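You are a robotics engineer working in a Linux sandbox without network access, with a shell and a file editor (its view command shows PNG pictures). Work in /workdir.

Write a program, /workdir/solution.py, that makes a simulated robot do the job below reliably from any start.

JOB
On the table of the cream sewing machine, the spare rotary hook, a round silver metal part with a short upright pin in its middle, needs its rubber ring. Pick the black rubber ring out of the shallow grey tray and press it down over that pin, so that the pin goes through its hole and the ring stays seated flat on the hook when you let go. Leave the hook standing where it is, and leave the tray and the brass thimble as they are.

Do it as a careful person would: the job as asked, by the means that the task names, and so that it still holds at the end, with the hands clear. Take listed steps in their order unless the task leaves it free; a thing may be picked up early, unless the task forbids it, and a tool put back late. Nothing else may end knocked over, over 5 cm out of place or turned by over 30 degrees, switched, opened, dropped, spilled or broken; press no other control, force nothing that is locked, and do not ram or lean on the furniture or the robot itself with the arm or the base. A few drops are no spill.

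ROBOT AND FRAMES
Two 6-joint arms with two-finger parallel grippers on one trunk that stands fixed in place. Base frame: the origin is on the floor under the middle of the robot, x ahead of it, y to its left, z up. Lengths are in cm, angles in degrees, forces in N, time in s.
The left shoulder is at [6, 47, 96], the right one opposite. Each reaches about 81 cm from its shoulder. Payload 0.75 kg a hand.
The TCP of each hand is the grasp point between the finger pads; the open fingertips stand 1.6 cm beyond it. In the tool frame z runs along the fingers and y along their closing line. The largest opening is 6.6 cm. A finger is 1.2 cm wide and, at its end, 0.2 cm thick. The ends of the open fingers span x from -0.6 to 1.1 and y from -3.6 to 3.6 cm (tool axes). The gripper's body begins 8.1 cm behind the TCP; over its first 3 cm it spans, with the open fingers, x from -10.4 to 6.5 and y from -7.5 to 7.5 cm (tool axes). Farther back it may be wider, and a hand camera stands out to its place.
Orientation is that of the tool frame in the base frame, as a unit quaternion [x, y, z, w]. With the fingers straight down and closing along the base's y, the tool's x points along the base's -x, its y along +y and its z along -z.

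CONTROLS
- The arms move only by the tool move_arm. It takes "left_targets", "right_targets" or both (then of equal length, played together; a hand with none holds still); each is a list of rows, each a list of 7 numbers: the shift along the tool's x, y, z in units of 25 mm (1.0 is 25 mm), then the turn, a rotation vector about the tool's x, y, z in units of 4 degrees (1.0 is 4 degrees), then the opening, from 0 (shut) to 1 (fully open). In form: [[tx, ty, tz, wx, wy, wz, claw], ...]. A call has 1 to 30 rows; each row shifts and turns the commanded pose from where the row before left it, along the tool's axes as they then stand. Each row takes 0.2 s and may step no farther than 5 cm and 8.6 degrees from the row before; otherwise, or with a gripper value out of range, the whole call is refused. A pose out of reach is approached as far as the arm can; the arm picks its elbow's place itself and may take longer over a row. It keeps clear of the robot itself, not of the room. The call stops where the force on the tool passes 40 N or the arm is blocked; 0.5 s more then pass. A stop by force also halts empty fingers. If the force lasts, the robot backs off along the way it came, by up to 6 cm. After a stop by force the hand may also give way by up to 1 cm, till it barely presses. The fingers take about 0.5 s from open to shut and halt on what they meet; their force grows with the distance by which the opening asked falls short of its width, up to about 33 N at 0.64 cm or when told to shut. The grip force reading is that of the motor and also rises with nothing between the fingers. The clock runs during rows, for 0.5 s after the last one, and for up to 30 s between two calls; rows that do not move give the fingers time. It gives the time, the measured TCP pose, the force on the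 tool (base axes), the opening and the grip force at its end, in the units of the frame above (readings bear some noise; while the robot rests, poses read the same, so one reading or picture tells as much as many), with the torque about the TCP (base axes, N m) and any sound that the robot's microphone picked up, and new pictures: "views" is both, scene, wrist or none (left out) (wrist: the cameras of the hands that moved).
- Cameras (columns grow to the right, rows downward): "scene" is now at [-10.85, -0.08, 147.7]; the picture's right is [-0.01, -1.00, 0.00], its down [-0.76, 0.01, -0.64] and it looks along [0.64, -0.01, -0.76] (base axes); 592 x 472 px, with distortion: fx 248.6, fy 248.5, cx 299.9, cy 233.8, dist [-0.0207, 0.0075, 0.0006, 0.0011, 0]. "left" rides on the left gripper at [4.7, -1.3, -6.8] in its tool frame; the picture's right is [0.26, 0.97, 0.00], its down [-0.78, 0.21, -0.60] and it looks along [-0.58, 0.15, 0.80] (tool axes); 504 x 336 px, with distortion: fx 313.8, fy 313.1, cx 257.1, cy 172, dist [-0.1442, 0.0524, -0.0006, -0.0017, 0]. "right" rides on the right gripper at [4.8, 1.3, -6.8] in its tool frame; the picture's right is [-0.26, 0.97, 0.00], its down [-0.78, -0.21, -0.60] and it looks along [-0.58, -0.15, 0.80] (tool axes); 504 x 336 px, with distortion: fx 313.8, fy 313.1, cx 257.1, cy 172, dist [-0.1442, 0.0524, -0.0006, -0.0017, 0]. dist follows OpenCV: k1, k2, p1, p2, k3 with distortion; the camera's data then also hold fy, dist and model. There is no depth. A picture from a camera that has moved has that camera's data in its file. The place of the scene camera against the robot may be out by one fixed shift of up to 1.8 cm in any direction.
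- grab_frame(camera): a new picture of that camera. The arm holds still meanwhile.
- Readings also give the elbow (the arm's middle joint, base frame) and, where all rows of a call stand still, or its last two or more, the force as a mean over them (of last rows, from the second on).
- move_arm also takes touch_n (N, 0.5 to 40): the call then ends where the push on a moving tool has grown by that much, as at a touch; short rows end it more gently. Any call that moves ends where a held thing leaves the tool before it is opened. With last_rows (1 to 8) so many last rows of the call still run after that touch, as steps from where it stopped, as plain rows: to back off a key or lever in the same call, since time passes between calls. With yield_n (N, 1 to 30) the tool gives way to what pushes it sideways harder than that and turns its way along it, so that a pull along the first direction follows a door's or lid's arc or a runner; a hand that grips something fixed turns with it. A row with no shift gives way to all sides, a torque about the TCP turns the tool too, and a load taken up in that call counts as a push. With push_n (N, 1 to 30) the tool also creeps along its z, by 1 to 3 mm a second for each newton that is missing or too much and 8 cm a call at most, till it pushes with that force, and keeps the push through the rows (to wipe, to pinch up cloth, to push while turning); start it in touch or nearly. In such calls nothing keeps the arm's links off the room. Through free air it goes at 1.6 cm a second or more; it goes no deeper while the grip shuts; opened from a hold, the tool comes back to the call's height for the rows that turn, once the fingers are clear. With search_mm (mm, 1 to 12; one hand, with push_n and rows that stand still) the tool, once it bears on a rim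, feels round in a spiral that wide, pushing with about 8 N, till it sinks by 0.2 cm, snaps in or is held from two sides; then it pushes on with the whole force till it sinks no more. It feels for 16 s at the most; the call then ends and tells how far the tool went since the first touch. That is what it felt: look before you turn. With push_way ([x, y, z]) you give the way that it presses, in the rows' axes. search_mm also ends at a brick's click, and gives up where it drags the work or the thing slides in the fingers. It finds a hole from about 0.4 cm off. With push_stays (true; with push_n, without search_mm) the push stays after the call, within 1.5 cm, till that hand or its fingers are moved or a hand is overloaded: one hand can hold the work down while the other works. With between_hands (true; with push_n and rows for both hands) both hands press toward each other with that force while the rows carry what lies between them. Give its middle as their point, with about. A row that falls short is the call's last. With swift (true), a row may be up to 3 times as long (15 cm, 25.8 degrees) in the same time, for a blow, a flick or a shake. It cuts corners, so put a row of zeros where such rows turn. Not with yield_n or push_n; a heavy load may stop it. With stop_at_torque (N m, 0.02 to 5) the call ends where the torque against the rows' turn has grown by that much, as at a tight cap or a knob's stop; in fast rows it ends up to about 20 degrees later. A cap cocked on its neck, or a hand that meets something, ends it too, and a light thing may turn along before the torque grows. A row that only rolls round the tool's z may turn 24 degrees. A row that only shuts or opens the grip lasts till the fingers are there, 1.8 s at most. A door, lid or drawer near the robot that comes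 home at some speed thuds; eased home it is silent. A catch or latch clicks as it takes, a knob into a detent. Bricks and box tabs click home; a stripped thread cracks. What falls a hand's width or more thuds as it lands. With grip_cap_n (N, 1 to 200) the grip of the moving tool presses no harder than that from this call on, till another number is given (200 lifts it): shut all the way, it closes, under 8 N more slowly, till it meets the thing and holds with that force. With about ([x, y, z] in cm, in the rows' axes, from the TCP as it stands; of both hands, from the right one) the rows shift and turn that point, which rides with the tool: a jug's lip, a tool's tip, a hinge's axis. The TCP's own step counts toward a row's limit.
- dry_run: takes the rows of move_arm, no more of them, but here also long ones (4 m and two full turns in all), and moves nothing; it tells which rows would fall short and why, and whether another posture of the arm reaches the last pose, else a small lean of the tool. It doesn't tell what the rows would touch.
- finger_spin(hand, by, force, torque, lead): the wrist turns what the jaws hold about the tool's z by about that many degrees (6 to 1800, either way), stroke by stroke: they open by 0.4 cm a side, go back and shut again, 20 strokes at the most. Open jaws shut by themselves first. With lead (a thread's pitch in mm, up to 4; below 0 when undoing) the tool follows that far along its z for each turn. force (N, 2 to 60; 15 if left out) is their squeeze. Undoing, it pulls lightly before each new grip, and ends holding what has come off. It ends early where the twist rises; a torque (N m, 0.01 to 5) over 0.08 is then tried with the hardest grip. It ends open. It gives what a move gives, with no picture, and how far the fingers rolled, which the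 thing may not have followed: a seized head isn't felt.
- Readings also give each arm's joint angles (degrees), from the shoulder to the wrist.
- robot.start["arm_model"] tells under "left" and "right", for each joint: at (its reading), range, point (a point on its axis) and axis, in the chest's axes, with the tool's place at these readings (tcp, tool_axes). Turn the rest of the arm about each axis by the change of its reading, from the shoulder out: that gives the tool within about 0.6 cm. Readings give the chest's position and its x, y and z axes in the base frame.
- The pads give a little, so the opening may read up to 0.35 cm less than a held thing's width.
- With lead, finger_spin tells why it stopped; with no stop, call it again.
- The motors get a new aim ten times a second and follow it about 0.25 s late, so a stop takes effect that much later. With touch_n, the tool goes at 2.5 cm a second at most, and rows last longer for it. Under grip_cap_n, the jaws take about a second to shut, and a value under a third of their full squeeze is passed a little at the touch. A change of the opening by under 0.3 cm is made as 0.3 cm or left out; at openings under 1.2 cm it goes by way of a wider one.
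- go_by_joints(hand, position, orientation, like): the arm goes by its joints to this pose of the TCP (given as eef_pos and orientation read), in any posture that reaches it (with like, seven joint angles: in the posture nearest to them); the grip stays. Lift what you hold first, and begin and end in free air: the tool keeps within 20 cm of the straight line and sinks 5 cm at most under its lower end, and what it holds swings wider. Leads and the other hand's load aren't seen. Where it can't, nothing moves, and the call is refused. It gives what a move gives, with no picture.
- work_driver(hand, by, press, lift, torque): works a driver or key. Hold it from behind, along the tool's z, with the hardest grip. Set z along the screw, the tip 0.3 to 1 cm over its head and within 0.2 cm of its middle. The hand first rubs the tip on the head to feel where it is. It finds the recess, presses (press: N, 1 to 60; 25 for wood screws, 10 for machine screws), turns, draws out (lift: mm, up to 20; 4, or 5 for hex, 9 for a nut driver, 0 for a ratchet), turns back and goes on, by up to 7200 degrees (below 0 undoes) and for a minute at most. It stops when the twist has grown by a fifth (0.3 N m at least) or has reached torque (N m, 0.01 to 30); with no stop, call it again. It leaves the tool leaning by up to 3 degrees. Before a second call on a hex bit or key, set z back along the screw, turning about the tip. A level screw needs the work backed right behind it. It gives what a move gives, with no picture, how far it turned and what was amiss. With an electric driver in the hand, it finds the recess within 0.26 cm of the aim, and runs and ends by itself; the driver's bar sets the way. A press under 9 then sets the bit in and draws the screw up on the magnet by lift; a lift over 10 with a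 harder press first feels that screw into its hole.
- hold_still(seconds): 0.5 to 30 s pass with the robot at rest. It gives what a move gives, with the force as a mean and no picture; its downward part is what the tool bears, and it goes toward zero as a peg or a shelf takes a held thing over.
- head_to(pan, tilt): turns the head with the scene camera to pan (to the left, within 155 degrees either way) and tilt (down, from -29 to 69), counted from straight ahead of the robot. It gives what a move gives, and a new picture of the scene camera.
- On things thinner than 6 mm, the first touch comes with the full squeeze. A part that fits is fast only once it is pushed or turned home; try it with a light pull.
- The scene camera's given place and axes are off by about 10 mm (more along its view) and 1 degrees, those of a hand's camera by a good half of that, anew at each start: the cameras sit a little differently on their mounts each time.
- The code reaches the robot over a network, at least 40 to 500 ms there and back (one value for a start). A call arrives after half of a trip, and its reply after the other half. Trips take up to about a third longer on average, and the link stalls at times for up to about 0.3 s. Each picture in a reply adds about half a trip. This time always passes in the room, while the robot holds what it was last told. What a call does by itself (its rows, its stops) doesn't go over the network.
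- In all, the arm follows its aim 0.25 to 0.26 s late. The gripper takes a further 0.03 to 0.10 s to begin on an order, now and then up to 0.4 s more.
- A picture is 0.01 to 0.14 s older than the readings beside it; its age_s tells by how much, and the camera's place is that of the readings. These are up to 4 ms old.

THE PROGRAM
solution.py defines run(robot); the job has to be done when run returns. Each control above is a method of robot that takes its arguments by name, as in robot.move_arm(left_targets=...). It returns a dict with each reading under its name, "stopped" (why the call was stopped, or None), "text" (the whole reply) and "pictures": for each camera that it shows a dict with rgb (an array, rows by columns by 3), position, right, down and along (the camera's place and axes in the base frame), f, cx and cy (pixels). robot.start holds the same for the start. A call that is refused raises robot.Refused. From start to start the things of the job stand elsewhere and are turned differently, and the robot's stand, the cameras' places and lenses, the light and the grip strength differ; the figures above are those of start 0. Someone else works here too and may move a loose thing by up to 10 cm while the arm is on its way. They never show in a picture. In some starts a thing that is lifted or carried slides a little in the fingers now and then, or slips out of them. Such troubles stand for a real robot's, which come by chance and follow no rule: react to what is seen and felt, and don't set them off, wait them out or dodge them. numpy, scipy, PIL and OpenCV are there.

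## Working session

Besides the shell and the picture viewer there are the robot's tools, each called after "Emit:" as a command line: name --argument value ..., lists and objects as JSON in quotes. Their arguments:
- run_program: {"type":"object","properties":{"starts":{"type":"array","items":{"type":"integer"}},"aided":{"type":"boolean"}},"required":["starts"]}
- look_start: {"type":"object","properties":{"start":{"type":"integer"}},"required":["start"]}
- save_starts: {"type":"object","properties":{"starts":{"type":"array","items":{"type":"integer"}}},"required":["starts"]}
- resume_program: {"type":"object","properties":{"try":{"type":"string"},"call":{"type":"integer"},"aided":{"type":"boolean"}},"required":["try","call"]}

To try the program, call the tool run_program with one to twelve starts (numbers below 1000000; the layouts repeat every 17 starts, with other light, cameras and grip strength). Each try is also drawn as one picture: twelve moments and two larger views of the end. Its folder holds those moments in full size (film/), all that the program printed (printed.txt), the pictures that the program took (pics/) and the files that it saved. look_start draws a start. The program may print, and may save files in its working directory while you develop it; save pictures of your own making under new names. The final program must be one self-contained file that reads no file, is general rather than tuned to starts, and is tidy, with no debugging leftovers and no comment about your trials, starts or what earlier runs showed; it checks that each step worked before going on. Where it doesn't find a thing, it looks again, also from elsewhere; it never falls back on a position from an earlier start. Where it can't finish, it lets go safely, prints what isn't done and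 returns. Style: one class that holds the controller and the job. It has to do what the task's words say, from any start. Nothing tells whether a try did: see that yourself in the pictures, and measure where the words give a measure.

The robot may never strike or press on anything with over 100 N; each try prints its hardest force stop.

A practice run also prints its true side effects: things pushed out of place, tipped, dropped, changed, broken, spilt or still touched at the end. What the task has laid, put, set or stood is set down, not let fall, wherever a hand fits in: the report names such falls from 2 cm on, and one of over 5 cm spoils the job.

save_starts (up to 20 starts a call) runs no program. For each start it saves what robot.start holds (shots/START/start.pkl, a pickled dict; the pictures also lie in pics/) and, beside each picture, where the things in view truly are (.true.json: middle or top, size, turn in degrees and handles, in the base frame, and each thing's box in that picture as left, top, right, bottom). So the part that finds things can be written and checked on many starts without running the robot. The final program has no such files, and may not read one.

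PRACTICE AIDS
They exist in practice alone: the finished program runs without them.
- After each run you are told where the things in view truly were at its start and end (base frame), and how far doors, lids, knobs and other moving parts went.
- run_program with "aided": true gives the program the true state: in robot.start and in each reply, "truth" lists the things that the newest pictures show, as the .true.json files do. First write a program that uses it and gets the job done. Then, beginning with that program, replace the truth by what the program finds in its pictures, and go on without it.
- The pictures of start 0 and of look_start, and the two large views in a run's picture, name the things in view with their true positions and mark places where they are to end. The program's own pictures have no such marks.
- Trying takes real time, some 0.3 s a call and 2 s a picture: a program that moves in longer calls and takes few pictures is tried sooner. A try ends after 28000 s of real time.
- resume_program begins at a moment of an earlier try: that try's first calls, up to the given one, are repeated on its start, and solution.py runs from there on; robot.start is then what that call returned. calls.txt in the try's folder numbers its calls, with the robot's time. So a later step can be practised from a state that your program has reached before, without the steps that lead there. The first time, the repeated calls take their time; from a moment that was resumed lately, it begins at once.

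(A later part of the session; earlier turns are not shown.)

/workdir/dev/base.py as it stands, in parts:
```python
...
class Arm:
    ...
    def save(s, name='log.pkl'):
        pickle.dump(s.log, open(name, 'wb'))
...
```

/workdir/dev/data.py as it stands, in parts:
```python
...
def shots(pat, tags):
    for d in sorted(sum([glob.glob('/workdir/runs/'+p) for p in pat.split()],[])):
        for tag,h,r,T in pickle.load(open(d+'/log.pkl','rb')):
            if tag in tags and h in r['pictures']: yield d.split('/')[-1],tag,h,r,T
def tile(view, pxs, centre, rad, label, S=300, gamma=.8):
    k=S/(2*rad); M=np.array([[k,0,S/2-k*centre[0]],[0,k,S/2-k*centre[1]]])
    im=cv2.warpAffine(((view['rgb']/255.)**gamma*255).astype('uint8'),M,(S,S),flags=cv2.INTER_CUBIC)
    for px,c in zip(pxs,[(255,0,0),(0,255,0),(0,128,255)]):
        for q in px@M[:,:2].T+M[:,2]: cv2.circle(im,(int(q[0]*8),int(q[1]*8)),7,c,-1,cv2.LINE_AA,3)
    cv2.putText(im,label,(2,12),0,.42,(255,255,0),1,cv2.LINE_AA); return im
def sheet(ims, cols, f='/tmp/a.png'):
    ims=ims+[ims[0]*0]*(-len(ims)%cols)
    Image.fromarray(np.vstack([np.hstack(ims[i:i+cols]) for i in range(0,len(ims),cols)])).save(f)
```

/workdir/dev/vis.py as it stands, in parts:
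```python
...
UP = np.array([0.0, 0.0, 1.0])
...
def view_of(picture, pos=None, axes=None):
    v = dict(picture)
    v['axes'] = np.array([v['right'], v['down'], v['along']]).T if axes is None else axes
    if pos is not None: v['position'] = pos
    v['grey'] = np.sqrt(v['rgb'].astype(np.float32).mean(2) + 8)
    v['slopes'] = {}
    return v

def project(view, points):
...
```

```bash
cd /workdir && cat dev/vis.py && cat dev/t3.py && cat dev/data.py && cat dev/sheet.py && diff dev/aid1.py dev/aid2.py
```

```text
import itertools
import cv2
import numpy as np
from scipy.spatial.transform import Rotation

UP = np.array([0.0, 0.0, 1.0])
TABLE_Z = 73.0
# profiles (radius, height), counter-clockwise
RING = np.array([(1.4, -.25), (1.5, 0), (1.4, .25), (1.1, .25), (1.0, 0), (1.1, -.25)])
HOOK = np.array([(0, -1.6), (1.6, -1.6), (1.6, -.55), (1.7, -.45), (1.4, 0), (.62, 0), (.62, 1.1), (.52, 1.2), (0, 1.2)])

def turn(v): return Rotation.from_rotvec(v).as_matrix()
def unit(v): return v / np.linalg.norm(v, axis=-1, keepdims=True)

def view_of(picture, pos=None, axes=None):
    v = dict(picture)
    v['axes'] = np.array([v['right'], v['down'], v['along']]).T if axes is None else axes
    if pos is not None: v['position'] = pos
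    v['grey'] = np.sqrt(v['rgb'].astype(np.float32).mean(2) + 8)
    v['slopes'] = {}
    return v

def project(view, points):
    c = (points - view['position']) @ view['axes']
    z = np.maximum(c[..., 2], 0.1)
    x, y = c[..., 0] / z, c[..., 1] / z
    k1, k2, p1, p2, k3 = view['dist']
    r = x * x + y * y
    g = 1 + r * (k1 + r * (k2 + r * k3))
    return np.stack([view['f'] * (x * g + 2 * p1 * x * y + p2 * (r + 2 * x * x)) + view['cx'],
                     view['fy'] * (y * g + p1 * (r + 2 * y * y) + 2 * p2 * x * y) + view['cy']], -1)

def sight(view, pixel):
    K = np.array([[view['f'], 0, view['cx']], [0, view['fy'], view['cy']], [0, 0, 1]])
    xy = cv2.undistortPoints(np.array([[pixel]], float), K, np.array(view['dist'], float))
    return view['axes'] @ unit(np.append(xy, 1))

def slopes(view, blur):
    if blur not in view['slopes']:
        g = cv2.GaussianBlur(view['grey'], (0, 0), blur)
        s = np.dstack([cv2.Sobel(g, -1, 1, 0), cv2.Sobel(g, -1, 0, 1)]) / 8
        view['slopes'][blur] = s / (np.median(np.linalg.norm(s, axis=2)) + 0.01 / blur)
    return view['slopes'][blur]

def sample(field, px):
    px = px.astype(np.float32).reshape(-1, px.shape[-2], 2)
    return cv2.remap(field, px, None, cv2.INTER_LINEAR)

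def inside(profile, p):
    r, z = np.hypot(p[..., 0], p[..., 1]), p[..., 2]
    odd = np.zeros(r.shape, bool)
    for (r0, z0), (r1, z1) in zip(profile, np.roll(profile, -1, 0)):
        if z0 != z1:
            odd ^= ((z0 > z) != (z1 > z)) & (r < r0 + (z - z0) * (r1 - r0) / (z1 - z0))
    return odd

def edges(profile, eye, density=32):
    """points, tangents, outward direction (zero on creases), in the part's frame"""
    out = []
    side = np.roll(profile, -1, 0) - profile
    normal = side[:, ::-1] * [1, -1]
    for k, (r, z) in enumerate(profile):
        if r == 0: continue
        a = np.arctan2(eye[1], eye[0]) + np.linspace(0, 2 * np.pi, int(density * max(r, 1)), endpoint=False)
        radial = np.c_[np.cos(a), np.sin(a), 0 * a]
        p = r * radial + z * UP
        n0, n1 = (unit(n[0] * radial + n[1] * UP) for n in (normal[k - 1], normal[k]))
        f0, f1 = (((eye - p) * n).sum(1) > 0 for n in (n0, n1))
        out.append(np.c_[p, np.cross(UP, radial), (n0 + n1) * (f0 != f1)[:, None], 0 * a + k][f0 | f1])
        if side[k][0] == 0:
            for s in (-1, 1):
                b = a[0] + s * np.arccos(min(1, r / np.hypot(*eye[:2])))
                n = np.array([np.cos(b), np.sin(b), 0])
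                out.append(np.array([np.r_[r * n + (z + t * side[k][1]) * UP, UP, n, k + .5] for t in np.linspace(.1, .9, density // 4)]))
    e = np.vstack(out)
    rays = e[:, None, :3] + unit(eye - e[:, :3])[:, None] * np.linspace(.03, 3, 40)[:, None]
    return e[~inside(profile, rays).any(1)]

def outline(view, profile, pos, axes, density=32):
    e = edges(profile, (view['position'] - pos) @ axes, density)
    p, t, o = (e[:, i:i + 3] @ axes.T for i in (0, 3, 6))
    px = project(view, pos + p)
    n = unit((project(view, pos + p + .01 * t) - px)[:, ::-1] * [1, -1])
    sign = np.sign(((project(view, pos + p + .01 * o) - px) * n).sum(1)) * (len(profile) == 6)
    return e[:, :3], px, n, sign, e[:, 9]

def support(g, n, sign):
    across = g[..., 0] * n[:, 0] + g[..., 1] * n[:, 1]
    along = np.abs(g[..., 0] * n[:, 1] - g[..., 1] * n[:, 0])
    return np.where(sign == 0, np.abs(across), across * sign), along

def match(g, n, sign):
    a, b = support(g, n, sign)
    return ((np.maximum(a, 0) ** 2 - b * b) / (a * a + b * b + 2)).mean(-1)

def sharp(g, n, sign):
    a, b = support(g, n, sign)
    return np.log1p(np.maximum(a - b, 0)).mean(-1)

def fit(view, profile, pos, axes=np.eye(3), reach=3, depth=.12, tilt=False, mask=None):
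    for stage, step in enumerate((1, .5, .25, .12)):
        p, px, n, sign, kk = outline(view, profile, pos, axes)
        H, W = view['grey'].shape
        ok = sample(np.ones((H, W), np.float32) if mask is None else mask, px)[0] > .99
        if ok.sum() < 20: return pos, axes, 0
        p, n, sign = p[ok], n[ok], sign[ok]
        ray = pos - view['position']; dist = np.linalg.norm(ray); pix = dist / view['f']
        u = unit(np.cross(ray, view['axes'][:, 1])); v = np.cross(unit(ray), u)
        basis = np.array([u, v, ray / 1.5]) * pix * step
        g = slopes(view, 0.8)
        m, d = (reach, int(depth * 1.5 / pix) + 1) if stage == 0 else (2, 2)
        grid = np.array(list(itertools.product(range(-m, m + 1), range(-m, m + 1), range(-d, d + 1)))) @ basis + pos
        pos = grid[sharp(sample(g, project(view, grid[:, None] + p @ axes.T)), n, sign).argmax()]
        if tilt:
            moves = np.array(list(itertools.product((0, -1, 1), repeat=5)))
            for _ in range(8):
                P = pos + moves[:, :3] @ basis * .7
                A = axes @ turn(np.c_[moves[:, 3:], 0 * moves[:, 0]] * pix * step / 1.5)
                best = sharp(sample(g, project(view, P[:, None] + p @ A.transpose(0, 2, 1))), n, sign).argmax()
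                pos, axes = P[best], A[best]
                if best == 0: break
    return pos, axes, match(sample(g, project(view, pos + p @ axes.T)), n, sign)[0]

def search(view, profile, z, near=None, radius=0, keep=5):
    H, W = view['grey'].shape
    found = []
    T = 42
    for v, u in itertools.product(range(T // 2, H, T), range(T // 2, W, T)):
        ray = sight(view, (u, v))
        if ray[2] > -.3: continue
        dist = (z - view['position'][2]) / ray[2]
        spot = view['position'] + ray * dist
        if dist > 65 or (near is not None and np.linalg.norm((spot - near)[:2]) > radius + .1 * dist / -ray[2]): continue
        stride = 1 if dist > 24 else 2 if dist > 13 else 3
        o = np.arange(-T // 2, T // 2, stride)
        shifts = np.array(list(itertools.product(o, o)), np.float32)
        _, px, n, sign, _ = outline(view, profile, spot, np.eye(3), 14)
        g = slopes(view, .8 * stride)
        best = []
        for scale in (.86, .93, 1, 1.07, 1.15):
            s = match(sample(g, shifts[:, None] + np.float32((px - (u, v)) * scale + (u, v))), np.float32(n), np.float32(sign))
            best.append((s.max(), view['position'] + sight(view, shifts[s.argmax()] + (u, v)) * dist / scale))
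        found.append(max(best, key=lambda b: b[0]))
    found.sort(key=lambda b: -b[0])
    return sorted([(*fit(view, profile, p), s) for s, p in found[:keep]], key=lambda f: -f[2])
from vis import *; from data import *
import time
res=[]
for key,prof,z,tags in (('hook',HOOK,74.6,('hookfar','hooknear')),('tyre',RING,73.7,('ringfar','ringmid','ringnear'))):
    ims=[]
    for d,tag,h,r,T in shots('008* 009*',tags):
        v=view_of(r['pictures'][h]); c=np.r_[T[key]['centre'][:2],z]; t=time.time()
        f=search(v,prof,z,c,12); pos,A,s,s0=f[0]
        other=[x[2] for x in f if np.linalg.norm(project(v,x[0])-project(v,pos))>15]
        p2,A2,s2=fit(v,prof,pos,tilt=True)
        print(d,tag,pos-c,'%.2f %.2f other %.2f'%(s0,s,max(other+[0])),'tilt',p2-c,np.degrees(A2[:2,2]),'%.2f'%s2,'%.1fs'%(time.time()-t))
        res.append((key,d,tag,h,r,T,p2,A2))
        ims.append(tile(v,[outline(v,prof,p2,A2)[1]],project(v,p2),313*2.3/np.linalg.norm(p2-v['position']),d+tag))
    sheet(ims[:24:2] if key=='hook' else ims[2:36:3],6,f'/tmp/{key}.png')
pickle.dump(res,open('/tmp/fits.pkl','wb'))
import pickle, glob, numpy as np, cv2
from PIL import Image
np.set_printoptions(precision=2,suppress=True,linewidth=200)
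def shots(pat, tags):
    for d in sorted(sum([glob.glob('/workdir/runs/'+p) for p in pat.split()],[])):
        for tag,h,r,T in pickle.load(open(d+'/log.pkl','rb')):
            if tag in tags and h in r['pictures']: yield d.split('/')[-1],tag,h,r,T
def tile(view, pxs, centre, rad, label, S=300, gamma=.8):
    k=S/(2*rad); M=np.array([[k,0,S/2-k*centre[0]],[0,k,S/2-k*centre[1]]])
    im=cv2.warpAffine(((view['rgb']/255.)**gamma*255).astype('uint8'),M,(S,S),flags=cv2.INTER_CUBIC)
    for px,c in zip(pxs,[(255,0,0),(0,255,0),(0,128,255)]):
        for q in px@M[:,:2].T+M[:,2]: cv2.circle(im,(int(q[0]*8),int(q[1]*8)),7,c,-1,cv2.LINE_AA,3)
    cv2.putText(im,label,(2,12),0,.42,(255,255,0),1,cv2.LINE_AA); return im
def sheet(ims, cols, f='/tmp/a.png'):
    ims=ims+[ims[0]*0]*(-len(ims)%cols)
    Image.fromarray(np.vstack([np.hstack(ims[i:i+cols]) for i in range(0,len(ims),cols)])).save(f)
import sys, pickle, numpy as np
from PIL import Image, ImageDraw
# cols scale gamma tags(comma or all) runs...
cols=int(sys.argv[1]); sc=float(sys.argv[2]); g=float(sys.argv[3]); tags=sys.argv[4].split(','); ims=[]
for d in sys.argv[5:]:
    for tag,h,r,T in pickle.load(open(d+'/log.pkl','rb')):
        if (tags==['all'] or tag in tags) and tag!='start' and h in r['pictures']:
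            i=Image.fromarray(((r['pictures'][h]['rgb']/255.)**g*255).astype('uint8')); i=i.resize((int(i.width*sc),int(i.height*sc)),Image.BICUBIC)
            ImageDraw.Draw(i).text((3,3),f'{d[5:]} {tag} {h}',fill=(255,0,0)); ims.append(i)
w,h=ims[0].size
W=Image.new('RGB',(w*cols,h*((len(ims)+cols-1)//cols)))
for k,i in enumerate(ims): W.paste(i,(w*(k%cols),h*(k//cols)))
W.save('/tmp/a.png')
28c28
<         print(f"{tag:8s} t {r['time_s']} {extra} F {np.linalg.norm(r[h+'_contact_force']):.0f} {r[h+'_contact_force'][2]} w {r[h+'_gripper_width']}", 'ring', s.T['tyre']['centre'], s.T['tyre']['tilt'], 'hook', s.T['hook']['centre'][:2], 'tray', s.T['tray']['centre'][:2], r['stopped'] or '')
---
>         if 0: print(f"{tag:8s} t {r['time_s']} {extra} F {np.linalg.norm(r[h+'_contact_force']):.0f} {r[h+'_contact_force'][2]} w {r[h+'_gripper_width']}", 'ring', s.T['tyre']['centre'], s.T['tyre']['tilt'], 'hook', s.T['hook']['centre'][:2], 'tray', s.T['tray']['centre'][:2], r['stopped'] or '')
98c98,102
<         s.move(h, at(foot(), 7 * np.sin(sight) * .7, 2 + 7 * np.cos(sight))); s.look(h, 'hookfar')
---
>         s.move(h, at(foot(), 7 * np.sin(sight) * .9, 2 + 7 * np.cos(sight))); s.look(h, 'hookfar')
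>         s.claw[h] = 3.6 / FULL
>         s.move(h, at(foot(), 1, 4.6)); s.look(h, 'hooknear')
>         s.claw[h] = 1
>         s.move(h, at(foot(), 1, 9))
101,123c105,106
<         s.claw[h] = 4.4 / FULL
<         s.move(h, at(s.true('tyre'), 0, 1.3), tries=4, step=1); s.look(h, 'ringnear')
<         s.move(h, at(s.true('tyre'), 0, -.5), step=.3, learn=False, tag='down'); s.look(h, 'ringdown')
<         s.move(h, shifted(s.pose(h), np.r_[0, 0, .1, 0, 0, 0]), learn=False, tag='unload')
<         s.jaws(h, 0, grip_cap_n=12); s.look(h, 'grip')
<         s.move(h, shifted(s.pose(h), np.r_[0, 0, 3.8, 0, 0, 0]), step=.8, tries=2, tol=.3, tag='lift'); s.look(h, 'lift')
<         s.look(o, 'other')
<         if s.true('tyre')[2] < 75: return
<         s.move(h, at(foot(), 3, 4.8), step=1.5, tag='carry'); s.look(h, 'hookmid')
<         s.move(h, at(foot(), 0, 4.4), step=1, tag='over', tries=3); s.look(h, 'hooknear')
<         def servo(up, **k):
<             s.move(h, shifted(s.pose(h), np.r_[foot() + up * UP - s.true('tyre'), 0, 0, 0]), **k)
<         if s.true('tyre')[2] < 75.5: return
<         servo(3.5, tries=4, tag='servo'); s.look(h, 'hooklow')
<         servo(1.8, step=.3, learn=False, tag='seat')
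<         keep = s.cmd[h]
<         s.send(h, [shifted(keep, np.r_[0, 0, -d, 0, 0, 0]) for d in (.25, .5, .75, .75)]); s.note('press', h, str(s.pose(h)[0]))
<         s.look(h, 'press')
<         s.send(h, [shifted(keep, np.r_[0, 0, .5, 0, 0, 0])]); s.note('relax', h, str(s.pose(h)[0]))
<         s.jaws(h, 5); s.look(h, 'open')
<         s.move(h, shifted(s.pose(h), np.r_[0, 0, 2.5, 0, 0, 0]), step=.8, tag='rise')
<         s.claw[h] = 1
<         s.move(h, at(foot(), 3, 5.5), step=1.5, tag='back'); s.look(h, 'check')
---
>         s.move(h, at(s.true('tyre'), 0, 1.8), step=1); s.look(h, 'ringnear')
>         print('maxF', max(np.linalg.norm(l[2][h+'_contact_force']) for l in s.log), [l[2]['stopped'] for l in s.log if l[2]['stopped']])
```

```bash
cd /workdir && python dev/sheet.py 3 1.0 0.8 hookfar,hooknear,ringnear runs/009_start0 runs/009_start3 runs/009_start7 runs/009_start9; nproc; python -c "import scipy,cv2,numpy;print(scipy.__version__,cv2.__version__,numpy.__version__)"
```

```text
2
1.16.1 4.12.0 2.3.5
```

View /tmp/a.png

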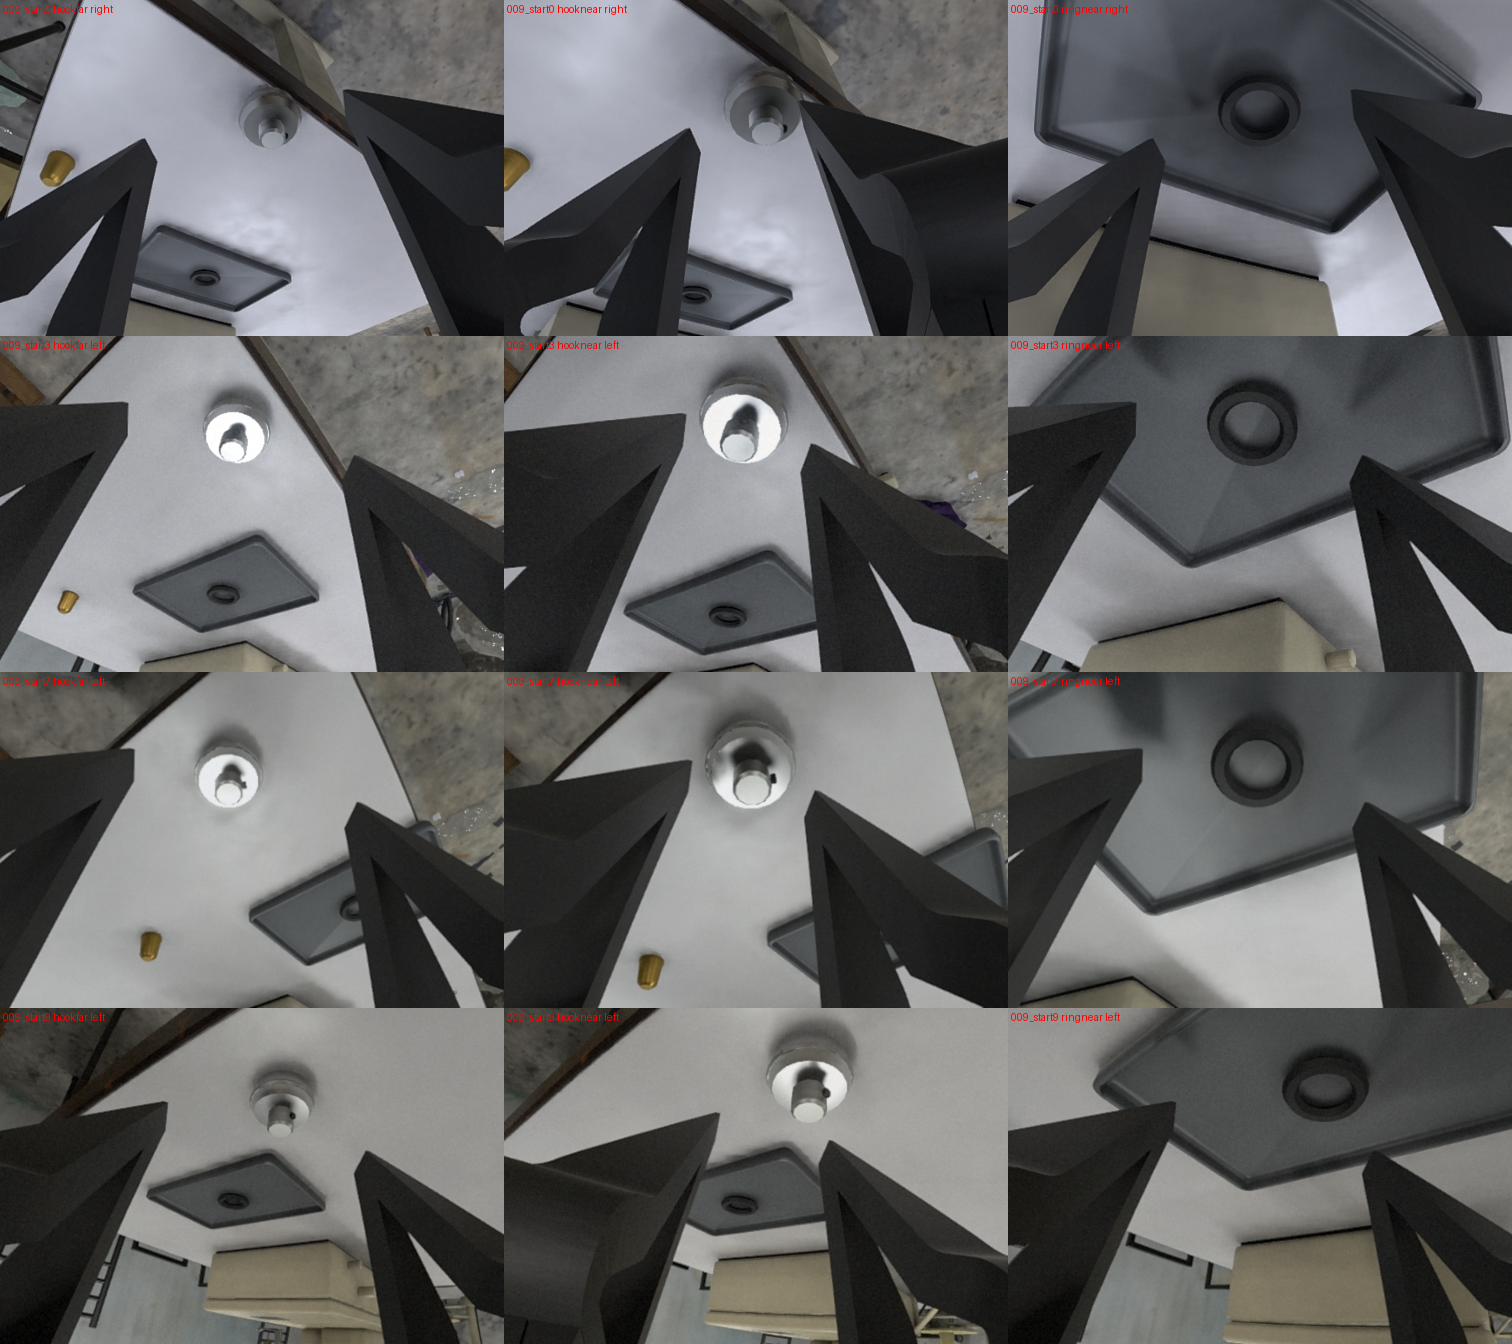

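```bash
cd /workdir/dev && cat > t4.py <<'E'
from vis import *; from data import *
res=pickle.load(open('/tmp/fits.pkl','rb'))
ims=[]
for key,d,tag,h,r,T,p,A in res:
    if tag=='ringnear':
        v=view_of(r['pictures'][h]); c=project(v,p); rad=313*2.1/np.linalg.norm(p-v['position'])
        x0,y0=int(c[0]-rad),max(0,int(c[1]-rad)); g=v['rgb'][y0:y0+int(2*rad),x0:x0+int(2*rad)]
        lo,hi=np.percentile(g,[.5,99]); v['rgb']=np.clip((v['rgb']-lo)/(hi-lo),0,1)*255
        ims.append(tile(v,[],c,rad,d,S=360,gamma=.7))
sheet(ims[:12],4)
E
python t4.py
```

```text
(no output)
```

View /tmp/a.png

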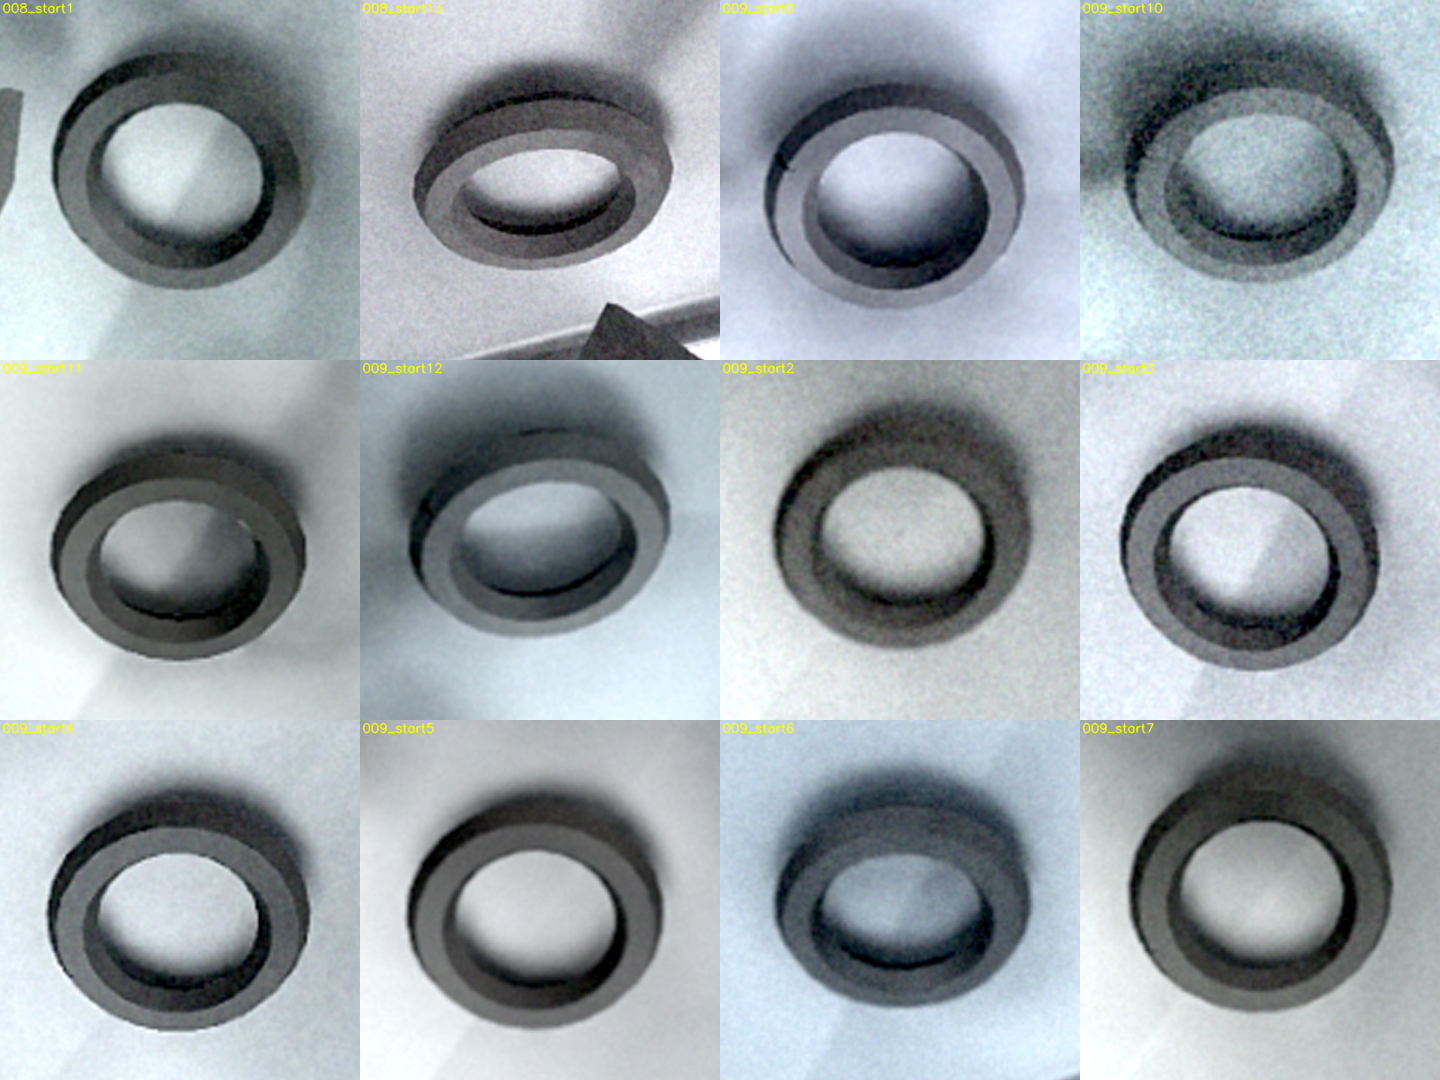

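```bash
cd /workdir/dev && cat > t4.py <<'E'
from vis import *; from data import *
res=pickle.load(open('/tmp/fits.pkl','rb'))
ims=[]
for key,d,tag,h,r,T,p,A in res:
    if tag=='hooknear':
        v=view_of(r['pictures'][h]); c=project(v,p-.3*UP); rad=313*2.3/np.linalg.norm(p-v['position'])
        if 'start0' in d: c=np.array([260,108.]); rad=55
        ims.append(tile(v,[],c,rad,d,S=380,gamma=1))
sheet(ims[:12],4)
E
python t4.py
```

```text
(no output)
```

View /tmp/a.png

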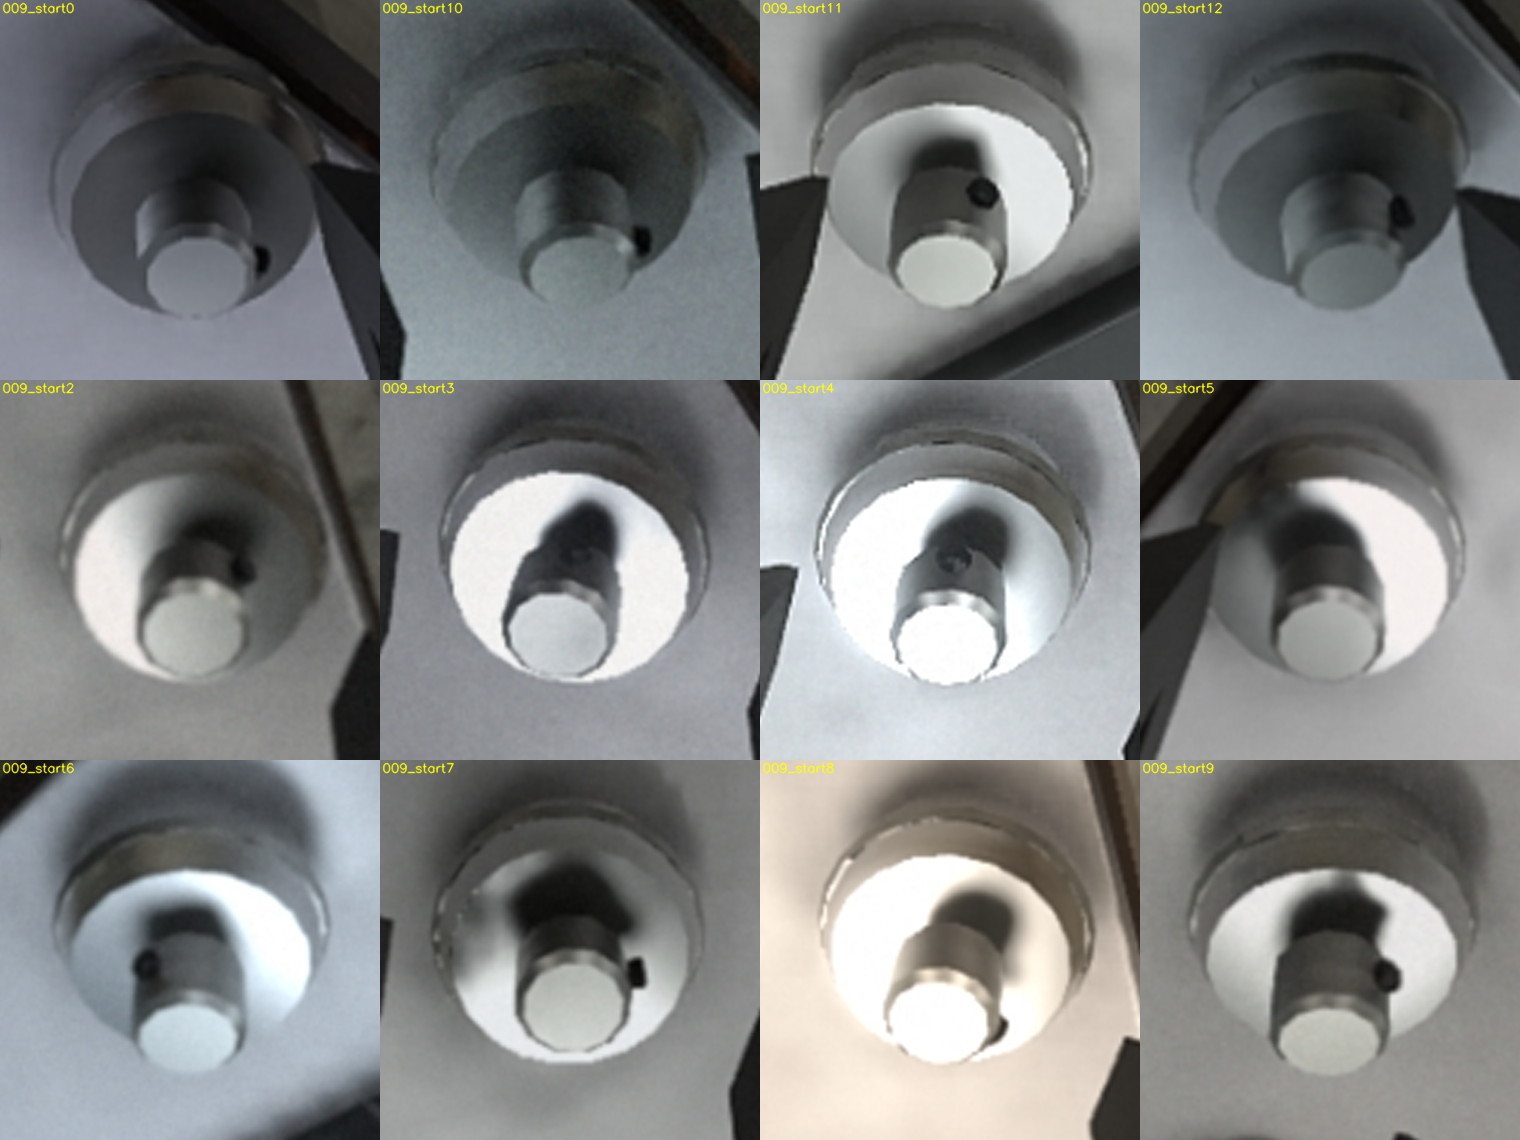

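```bash
cd /workdir/dev && cat > vis.py <<'E'
import itertools
import cv2
import numpy as np
from scipy.spatial.transform import Rotation

UP = np.array([0.0, 0.0, 1.0])
TABLE_Z = 73.0
# profiles (radius, height, weight), counter-clockwise
RING = dict(dark=True, profile=np.array([(1.355, -.25, 0), (1.5, 0, 1), (1.355, .25, 1), (1.065, .25, 1), (.92, 0, 1), (1.065, -.25, 0)]))
HOOK = dict(dark=False, profile=np.array([(0, -1.6, 0), (1.6, -1.6, 0), (1.65, -.5, .5), (1.4, 0, 1), (.62, 0, 1), (.62, 1.1, .5), (.52, 1.2, 1), (0, 1.2, 0)]))

def turn(v): return Rotation.from_rotvec(v).as_matrix()
def unit(v): return v / np.linalg.norm(v, axis=-1, keepdims=True)

def view_of(picture, pos=None, axes=None):
    v = dict(picture)
    v['axes'] = np.array([v['right'], v['down'], v['along']]).T if axes is None else axes
    if pos is not None: v['position'] = pos
    v['grey'] = np.sqrt(v['rgb'].astype(np.float32).mean(2) + 8)
    v['slopes'] = {}
    return v

def project(view, points):
    c = (points - view['position']) @ view['axes']
    z = np.maximum(c[..., 2], 0.1)
    x, y = c[..., 0] / z, c[..., 1] / z
    k1, k2, p1, p2, k3 = view['dist']
    r = x * x + y * y
    g = 1 + r * (k1 + r * (k2 + r * k3))
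    return np.stack([view['f'] * (x * g + 2 * p1 * x * y + p2 * (r + 2 * x * x)) + view['cx'],
                     view['fy'] * (y * g + p1 * (r + 2 * y * y) + 2 * p2 * x * y) + view['cy']], -1)

def sight(view, pixel):
    K = np.array([[view['f'], 0, view['cx']], [0, view['fy'], view['cy']], [0, 0, 1]])
    xy = cv2.undistortPoints(np.array([[pixel]], float), K, np.array(view['dist'], float))
    return view['axes'] @ unit(np.append(xy, 1))

def slopes(view, blur):
    if blur not in view['slopes']:
        g = cv2.GaussianBlur(view['grey'], (0, 0), blur)
        s = np.dstack([cv2.Sobel(g, -1, 1, 0), cv2.Sobel(g, -1, 0, 1)]) / 8
        s -= SHARP * cv2.GaussianBlur(s, (0, 0), 3 * blur)
        view['slopes'][blur] = s / (np.median(np.linalg.norm(s, axis=2)) + 0.01 / blur)
    return view['slopes'][blur]
SHARP = .8

def sample(field, px):
    px = px.astype(np.float32).reshape(-1, px.shape[-2], 2)
    return cv2.remap(field, px, None, cv2.INTER_LINEAR)

def inside(profile, p):
    r, z = np.hypot(p[..., 0], p[..., 1]), p[..., 2]
    odd = np.zeros(r.shape, bool)
    for (r0, z0), (r1, z1) in zip(profile, np.roll(profile, -1, 0)):
        if z0 != z1:
            odd ^= ((z0 > z) != (z1 > z)) & (r < r0 + (z - z0) * (r1 - r0) / (z1 - z0))
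    return odd

def edges(part, eye, density=32):
    """points, tangents, direction to the lighter side (zero: either), weight, in the part's frame"""
    out = []
    profile = part['profile'][:, :2]
    side = np.roll(profile, -1, 0) - profile
    normal = side[:, ::-1] * [1, -1]
    for k, (r, z, weight) in enumerate(part['profile']):
        if weight == 0: continue
        a = np.arctan2(eye[1], eye[0]) + np.linspace(0, 2 * np.pi, int(density * max(round(r*2)/2, 1)), endpoint=False)
        radial = np.c_[np.cos(a), np.sin(a), 0 * a]
        p = r * radial + z * UP
        n0, n1 = (unit(n[0] * radial + n[1] * UP) for n in (normal[k - 1], normal[k]))
        f0, f1 = (((eye - p) * n).sum(1) > 0 for n in (n0, n1))
        rim = f0 != f1
        light, w = 0 * p, weight * (f0 | f1)
        if part['dark']:
            light = np.where(rim[:, None], n0 + n1, radial * (1.2 - r))
            w = w * (np.where(rim, 1, .7) if z > 0 else rim * (((eye - p) * unit(n0 + n1)).sum(1) < .6 * np.hypot(*eye[:2])))
        out.append(np.c_[p, np.cross(UP, radial), light, w][w > 0])
        if side[k][0] == 0:
            for s in (-1, 1):
                b = a[0] + s * np.arccos(min(1, r / np.hypot(*eye[:2])))
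                n = np.array([np.cos(b), np.sin(b), 0])
                out.append(np.array([np.r_[r * n + (z + t * side[k][1]) * UP, UP, 0 * n, weight] for t in np.linspace(.1, .9, density // 4)]))
    e = np.vstack(out)
    rays = e[:, None, :3] + unit(eye - e[:, :3])[:, None] * np.linspace(.03, 3, 40)[:, None]
    return e[~inside(profile, rays).any(1)]

def outline(view, part, pos, axes, density=32):
    e = edges(part, (view['position'] - pos) @ axes, density)
    p, t, o = (e[:, i:i + 3] @ axes.T for i in (0, 3, 6))
    px = project(view, pos + p)
    n = unit((project(view, pos + p + .01 * t) - px)[:, ::-1] * [1, -1])
    sign = np.sign(((project(view, pos + p + .01 * o) - px) * n).sum(1))
    return e[:, :3], px, n, sign, e[:, 9]

def support(g, n, sign):
    across = g[..., 0] * n[:, 0] + g[..., 1] * n[:, 1]
    along = np.abs(g[..., 0] * n[:, 1] - g[..., 1] * n[:, 0])
    return np.where(sign == 0, np.abs(across), across * sign), along

def match(g, n, sign, w):
    a, b = support(g, n, sign)
    return ((np.maximum(a, 0) ** 2 - b * b) / (a * a + b * b + 2)) @ w / w.sum()

def sharp(g, n, sign, w):
    a, b = support(g, n, sign)
    return np.log1p(np.maximum(a - b, 0)) @ w / w.sum()

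def fit(view, part, pos, axes=np.eye(3), reach=3, depth=.12, tilt=False, mask=None):
    for stage, step in enumerate((1, .5, .25, .12)):
        p, px, n, sign, w = outline(view, part, pos, axes)
        H, W = view['grey'].shape
        ok = sample(np.ones((H, W), np.float32) if mask is None else mask, px)[0] > .99
        if ok.sum() < 20: return pos, axes, 0
        p, n, sign, w = p[ok], n[ok], sign[ok], w[ok]
        ray = pos - view['position']; dist = np.linalg.norm(ray); pix = dist / view['f']
        u = unit(np.cross(ray, view['axes'][:, 1])); v = np.cross(unit(ray), u)
        basis = np.array([u, v, ray / 1.5]) * pix * step
        g = slopes(view, 0.8)
        m, d = (reach, int(depth * 1.5 / pix) + 1) if stage == 0 else (2, 2)
        grid = np.array(list(itertools.product(range(-m, m + 1), range(-m, m + 1), range(-d, d + 1)))) @ basis + pos
        pos = grid[sharp(sample(g, project(view, grid[:, None] + p @ axes.T)), n, sign, w).argmax()]
        if tilt:
            moves = np.array(list(itertools.product((0, -1, 1), repeat=5)))
            for _ in range(8):
                P = pos + moves[:, :3] @ basis * .7
                A = axes @ turn(np.c_[moves[:, 3:], 0 * moves[:, 0]] * pix * step / 1.0)
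                best = sharp(sample(g, project(view, P[:, None] + p @ A.transpose(0, 2, 1))), n, sign, w).argmax()
                pos, axes = P[best], A[best]
                if best == 0: break
    return pos, axes, match(sample(g, project(view, pos + p @ axes.T)), n, sign, w)[0]

def search(view, part, z, near=None, radius=0, keep=5):
    H, W = view['grey'].shape
    found = []
    T = 42
    for v, u in itertools.product(range(T // 2, H, T), range(T // 2, W, T)):
        ray = sight(view, (u, v))
        if ray[2] > -.3: continue
        dist = (z - view['position'][2]) / ray[2]
        spot = view['position'] + ray * dist
        if dist > 65 or (near is not None and np.linalg.norm((spot - near)[:2]) > radius + .1 * dist / -ray[2]): continue
        stride = 1 if dist > 24 else 2
        o = np.arange(-T // 2, T // 2, stride)
        shifts = np.array(list(itertools.product(o, o)), np.float32)
        _, px, n, sign, w = outline(view, part, spot, np.eye(3), 14)
        g = slopes(view, .8 * stride)
        best = []
        for scale in (.86, .93, 1, 1.07, 1.15):
            s = match(sample(g, shifts[:, None] + np.float32((px - (u, v)) * scale + (u, v))), np.float32(n), np.float32(sign), np.float32(w))
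            best.append((s.max(), view['position'] + sight(view, shifts[s.argmax()] + (u, v)) * dist / scale))
        found.append(max(best, key=lambda b: b[0]))
    found.sort(key=lambda b: -b[0])
    return sorted([(*fit(view, part, p), s) for s, p in found[:keep]], key=lambda f: -f[2])
E
cat > t3.py <<'E'
from vis import *; from data import *
import time
res=[]
for key,prof,z,tags in (('hook',HOOK,74.6,('hookfar','hooknear')),('tyre',RING,73.7,('ringfar','ringmid','ringnear'))):
    ims=[]
    for d,tag,h,r,T in shots('008* 009*',tags):
        v=view_of(r['pictures'][h]); c=np.r_[T[key]['centre'][:2],z]; t=time.time()
        f=search(v,prof,z,c,8); pos,A,s,s0=f[0]
        other=[x[2] for x in f if np.linalg.norm(project(v,x[0])-project(v,pos))>15]
        p2,A2,s2=fit(v,prof,pos,tilt=True)
        print(d,tag,'%.2f %.2f other %.2f'%(s0,s,max(other+[0])),p2-c,np.degrees(A2[:2,2]).round(1),'%.2f'%s2)
        res.append((key,d,tag,h,r,T,p2,A2))
        if 'near' in tag: ims.append(tile(v,[outline(v,prof,p2,A2)[1]],project(v,p2),313*2.1/np.linalg.norm(p2-v['position']),d+tag,gamma=.6 if key=='tyre' else 1))
    sheet(ims[:12],6,f'/tmp/{key}.png')
pickle.dump(res,open('/tmp/fits.pkl','wb'))
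E
python t3.py; python -c "
from PIL import Image; import numpy as np
Image.fromarray(np.vstack([np.array(Image.open(f'/tmp/{k}.png')) for k in ('hook','tyre')])).save('/tmp/a.png')"
```

```text
008_start1 hookfar 0.73 0.79 other 0.19 [-0.96  0.08  2.16] [-4.4  1.2] 0.82
008_start13 hookfar 0.45 0.46 other 0.23 [0.12 3.15 0.8 ] [2.9 2.1] 0.54
009_start0 hookfar 0.37 0.61 other 0.24 [ 0.37 -0.16  0.01] [-2.2 -1.9] 0.65
009_start0 hooknear 0.61 0.65 other 0.26 [ 0.38  0.05 -0.14] [-3.4 -1.2] 0.66
009_start10 hookfar 0.55 0.55 other 0.24 [-0.79 -0.72  0.52] [-0.4 -1.8] 0.57
009_start10 hooknear 0.48 0.50 other 0.24 [-0.78 -0.62  0.52] [-0.5 -2.6] 0.52
009_start11 hookfar 0.71 0.77 other 0.34 [ 0.4  -0.17  0.3 ] [-3.7  4.1] 0.80
009_start11 hooknear 0.76 0.74 other 0.16 [ 0.26 -0.11  0.25] [-1.8  5. ] 0.81
009_start12 hookfar 0.42 0.58 other 0.26 [-0.45  1.14  0.52] [-0.7 -2.2] 0.58
009_start12 hooknear 0.57 0.59 other 0.32 [-0.41  1.35  0.28] [-2.3 -3.1] 0.64
009_start2 hookfar 0.59 0.69 other 0.32 [-0.32  1.01  0.77] [-1.8 -0.4] 0.70
009_start2 hooknear 0.47 0.64 other 0.31 [-0.14  0.83  0.63] [-1.6 -0.5] 0.64
009_start3 hookfar 0.78 0.79 other 0.29 [-0.99  0.68  0.56] [-3.2  0. ] 0.79
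009_start3 hooknear 0.75 0.77 other 0.27 [-1.01  0.44  0.42] [-2.6  0.3] 0.76
009_start4 hookfar 0.74 0.71 other 0.32 [-0.39  1.33  0.53] [-3.9  0.7] 0.79
009_start4 hooknear 0.62 0.66 other 0.28 [-0.19  1.28  0.38] [-3.7  1.1] 0.72
009_start5 hookfar 0.80 0.83 other 0.35 [-0.22  0.68  1.4 ] [-0.7  0.4] 0.84
009_start5 hooknear 0.57 0.68 other 0.20 [-0.05  0.4   0.92] [-2.8  3.8] 0.74
009_start6 hookfar 0.59 0.61 other 0.31 [0.03 1.82 0.71] [-1.7  0.4] 0.63
009_start6 hooknear 0.66 0.71 other 0.32 [-0.08  1.6   0.86] [-1.7  1.3] 0.72
009_start7 hookfar 0.67 0.74 other 0.20 [-1.28  0.8   0.89] [1.4 3.1] 0.74
009_start7 hooknear 0.71 0.73 other 0.35 [-0.96  0.7   0.66] [1.1 3.1] 0.75
009_start8 hookfar 0.66 0.71 other 0.35 [-1.02  1.13 -0.54] [-4.2 -2.6] 0.79
009_start8 hooknear 0.59 0.66 other 0.32 [-0.69  1.03 -0.49] [-4.2 -1.7] 0.75
009_start9 hookfar 0.66 0.60 other 0.25 [ 0.8  1.9 -0.8] [-0.4 -0.4] 0.60
009_start9 hooknear 0.69 0.74 other 0.30 [ 0.88  1.68 -0.62] [-0.3  0. ] 0.75
008_start1 ringfar 0.72 0.81 other 0.17 [-0.85 -0.24  1.54] [-4.3  1.6] 0.80
008_start1 ringmid 0.69 0.78 other 0.13 [-0.82 -0.03  1.43] [-4.4  0.7] 0.80
008_start1 ringnear 0.45 0.66 other 0.21 [-0.81 -0.06  1.39] [-3.7 -0. ] 0.67
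008_start13 ringfar 0.58 0.50 other 0.38 [-0.44  2.91  0.52] [4.3 3.3] 0.73
008_start13 ringmid 0.50 0.48 other 0.21 [-0.8   2.67  0.87] [-0.7  0.5] 0.48
008_start13 ringnear 0.43 0.44 other 0.24 [-0.69  2.37  0.81] [-0.9  2.5] 0.46
009_start0 ringfar 0.64 0.81 other 0.21 [ 0.62 -0.28 -0.5 ] [-2.2  0.5] 0.82
009_start0 ringmid 0.54 0.82 other 0.18 [ 0.46 -0.1  -0.46] [-1.6  1. ] 0.81
009_start0 ringnear 0.62 0.80 other 0.17 [ 0.38 -0.02 -0.42] [-1.   1.1] 0.80
009_start10 ringfar 0.64 0.69 other 0.21 [-0.83 -0.37  0.15] [ 0.8 -1.2] 0.71
009_start10 ringmid 0.65 0.72 other 0.18 [-0.84 -0.32  0.17] [ 0.9 -0.9] 0.73
009_start10 ringnear 0.49 0.67 other 0.09 [-0.79 -0.23  0.2 ] [ 0.9 -0.5] 0.68
009_start11 ringfar 0.75 0.86 other 0.31 [ 0.61 -0.22  0.14] [-0.8  3. ] 0.87
009_start11 ringmid 0.85 0.87 other 0.19 [ 0.5  -0.1  -0.04] [-0.6  2.7] 0.88
009_start11 ringnear 0.73 0.75 other 0.25 [ 0.46 -0.12 -0.12] [-0.   3.5] 0.78
009_start12 ringfar 0.51 0.76 other 0.15 [0.14 1.17 0.14] [-1.3 -1.2] 0.77
009_start12 ringmid 0.48 0.82 other 0.17 [0.05 1.16 0.06] [-1.6 -0.9] 0.83
009_start12 ringnear 0.75 0.81 other 0.24 [ 0.05  1.19 -0.01] [-1.2 -1. ] 0.81
009_start2 ringfar 0.62 0.76 other 0.15 [ 0.08  0.9  -0.02] [-0.9 -1.7] 0.76
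009_start2 ringmid 0.51 0.75 other 0.11 [0.14 0.75 0.13] [-0.3 -0.9] 0.76
009_start2 ringnear 0.68 0.66 other 0.15 [0.19 0.68 0.17] [-0.5 -1.5] 0.68
009_start3 ringfar 0.74 0.82 other 0.11 [-0.72  0.55  0.03] [-2.8 -2. ] 0.81
009_start3 ringmid 0.80 0.78 other 0.15 [-0.83  0.35  0.08] [-2.  -2.3] 0.81
009_start3 ringnear 0.80 0.79 other 0.04 [-0.81  0.23  0.05] [-2.2 -2.2] 0.82
009_start4 ringfar 0.70 0.87 other 0.14 [-0.15  1.21  0.19] [-2.  -1.6] 0.86
009_start4 ringmid 0.78 0.84 other 0.15 [-0.03  1.19  0.06] [-1.7 -1.7] 0.85
009_start4 ringnear 0.78 0.81 other 0.12 [0.04 1.18 0.04] [-1.7 -1.7] 0.83
009_start5 ringfar 0.49 0.83 other 0.13 [-0.02  0.38  0.71] [-1.6  1.6] 0.82
009_start5 ringmid 0.79 0.83 other 0.12 [-0.08  0.41  0.66] [-1.1  0.9] 0.83
009_start5 ringnear 0.76 0.84 other 0.15 [-0.03  0.36  0.56] [-2.4  1.2] 0.85
009_start6 ringfar 0.72 0.76 other 0.10 [0.04 1.72 0.44] [ 1.2 -0.8] 0.76
009_start6 ringmid 0.75 0.78 other 0.17 [-0.06  1.48  0.53] [ 1.7 -0.6] 0.80
009_start6 ringnear 0.45 0.68 other 0.19 [-0.07  1.32  0.58] [ 2.1 -0.7] 0.71
009_start7 ringfar 0.71 0.80 other 0.18 [-1.27  0.05  0.08] [-1.7  5. ] 0.85
009_start7 ringmid 0.46 0.84 other 0.13 [-0.92  0.28  0.16] [0.6 2.6] 0.83
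009_start7 ringnear 0.47 0.76 other 0.14 [-0.85  0.3   0.27] [1.7 2.7] 0.78
009_start8 ringfar 0.73 0.87 other 0.14 [-0.63  0.98 -1.15] [-3.9 -3.9] 0.87
009_start8 ringmid 0.73 0.83 other 0.13 [-0.51  1.03 -1.03] [-3.  -5.2] 0.85
009_start8 ringnear 0.60 0.80 other 0.21 [-0.3   1.01 -0.92] [-2.6 -4.6] 0.85
009_start9 ringfar 0.69 0.70 other 0.23 [ 0.78  1.64 -1.18] [ 2.6 -1.3] 0.71
009_start9 ringmid 0.66 0.68 other 0.40 [ 1.    1.52 -1.01] [ 2.9 -1.3] 0.75
009_start9 ringnear 0.53 0.67 other 0.23 [ 1.01  1.41 -0.86] [ 3.4 -1.3] 0.74
```

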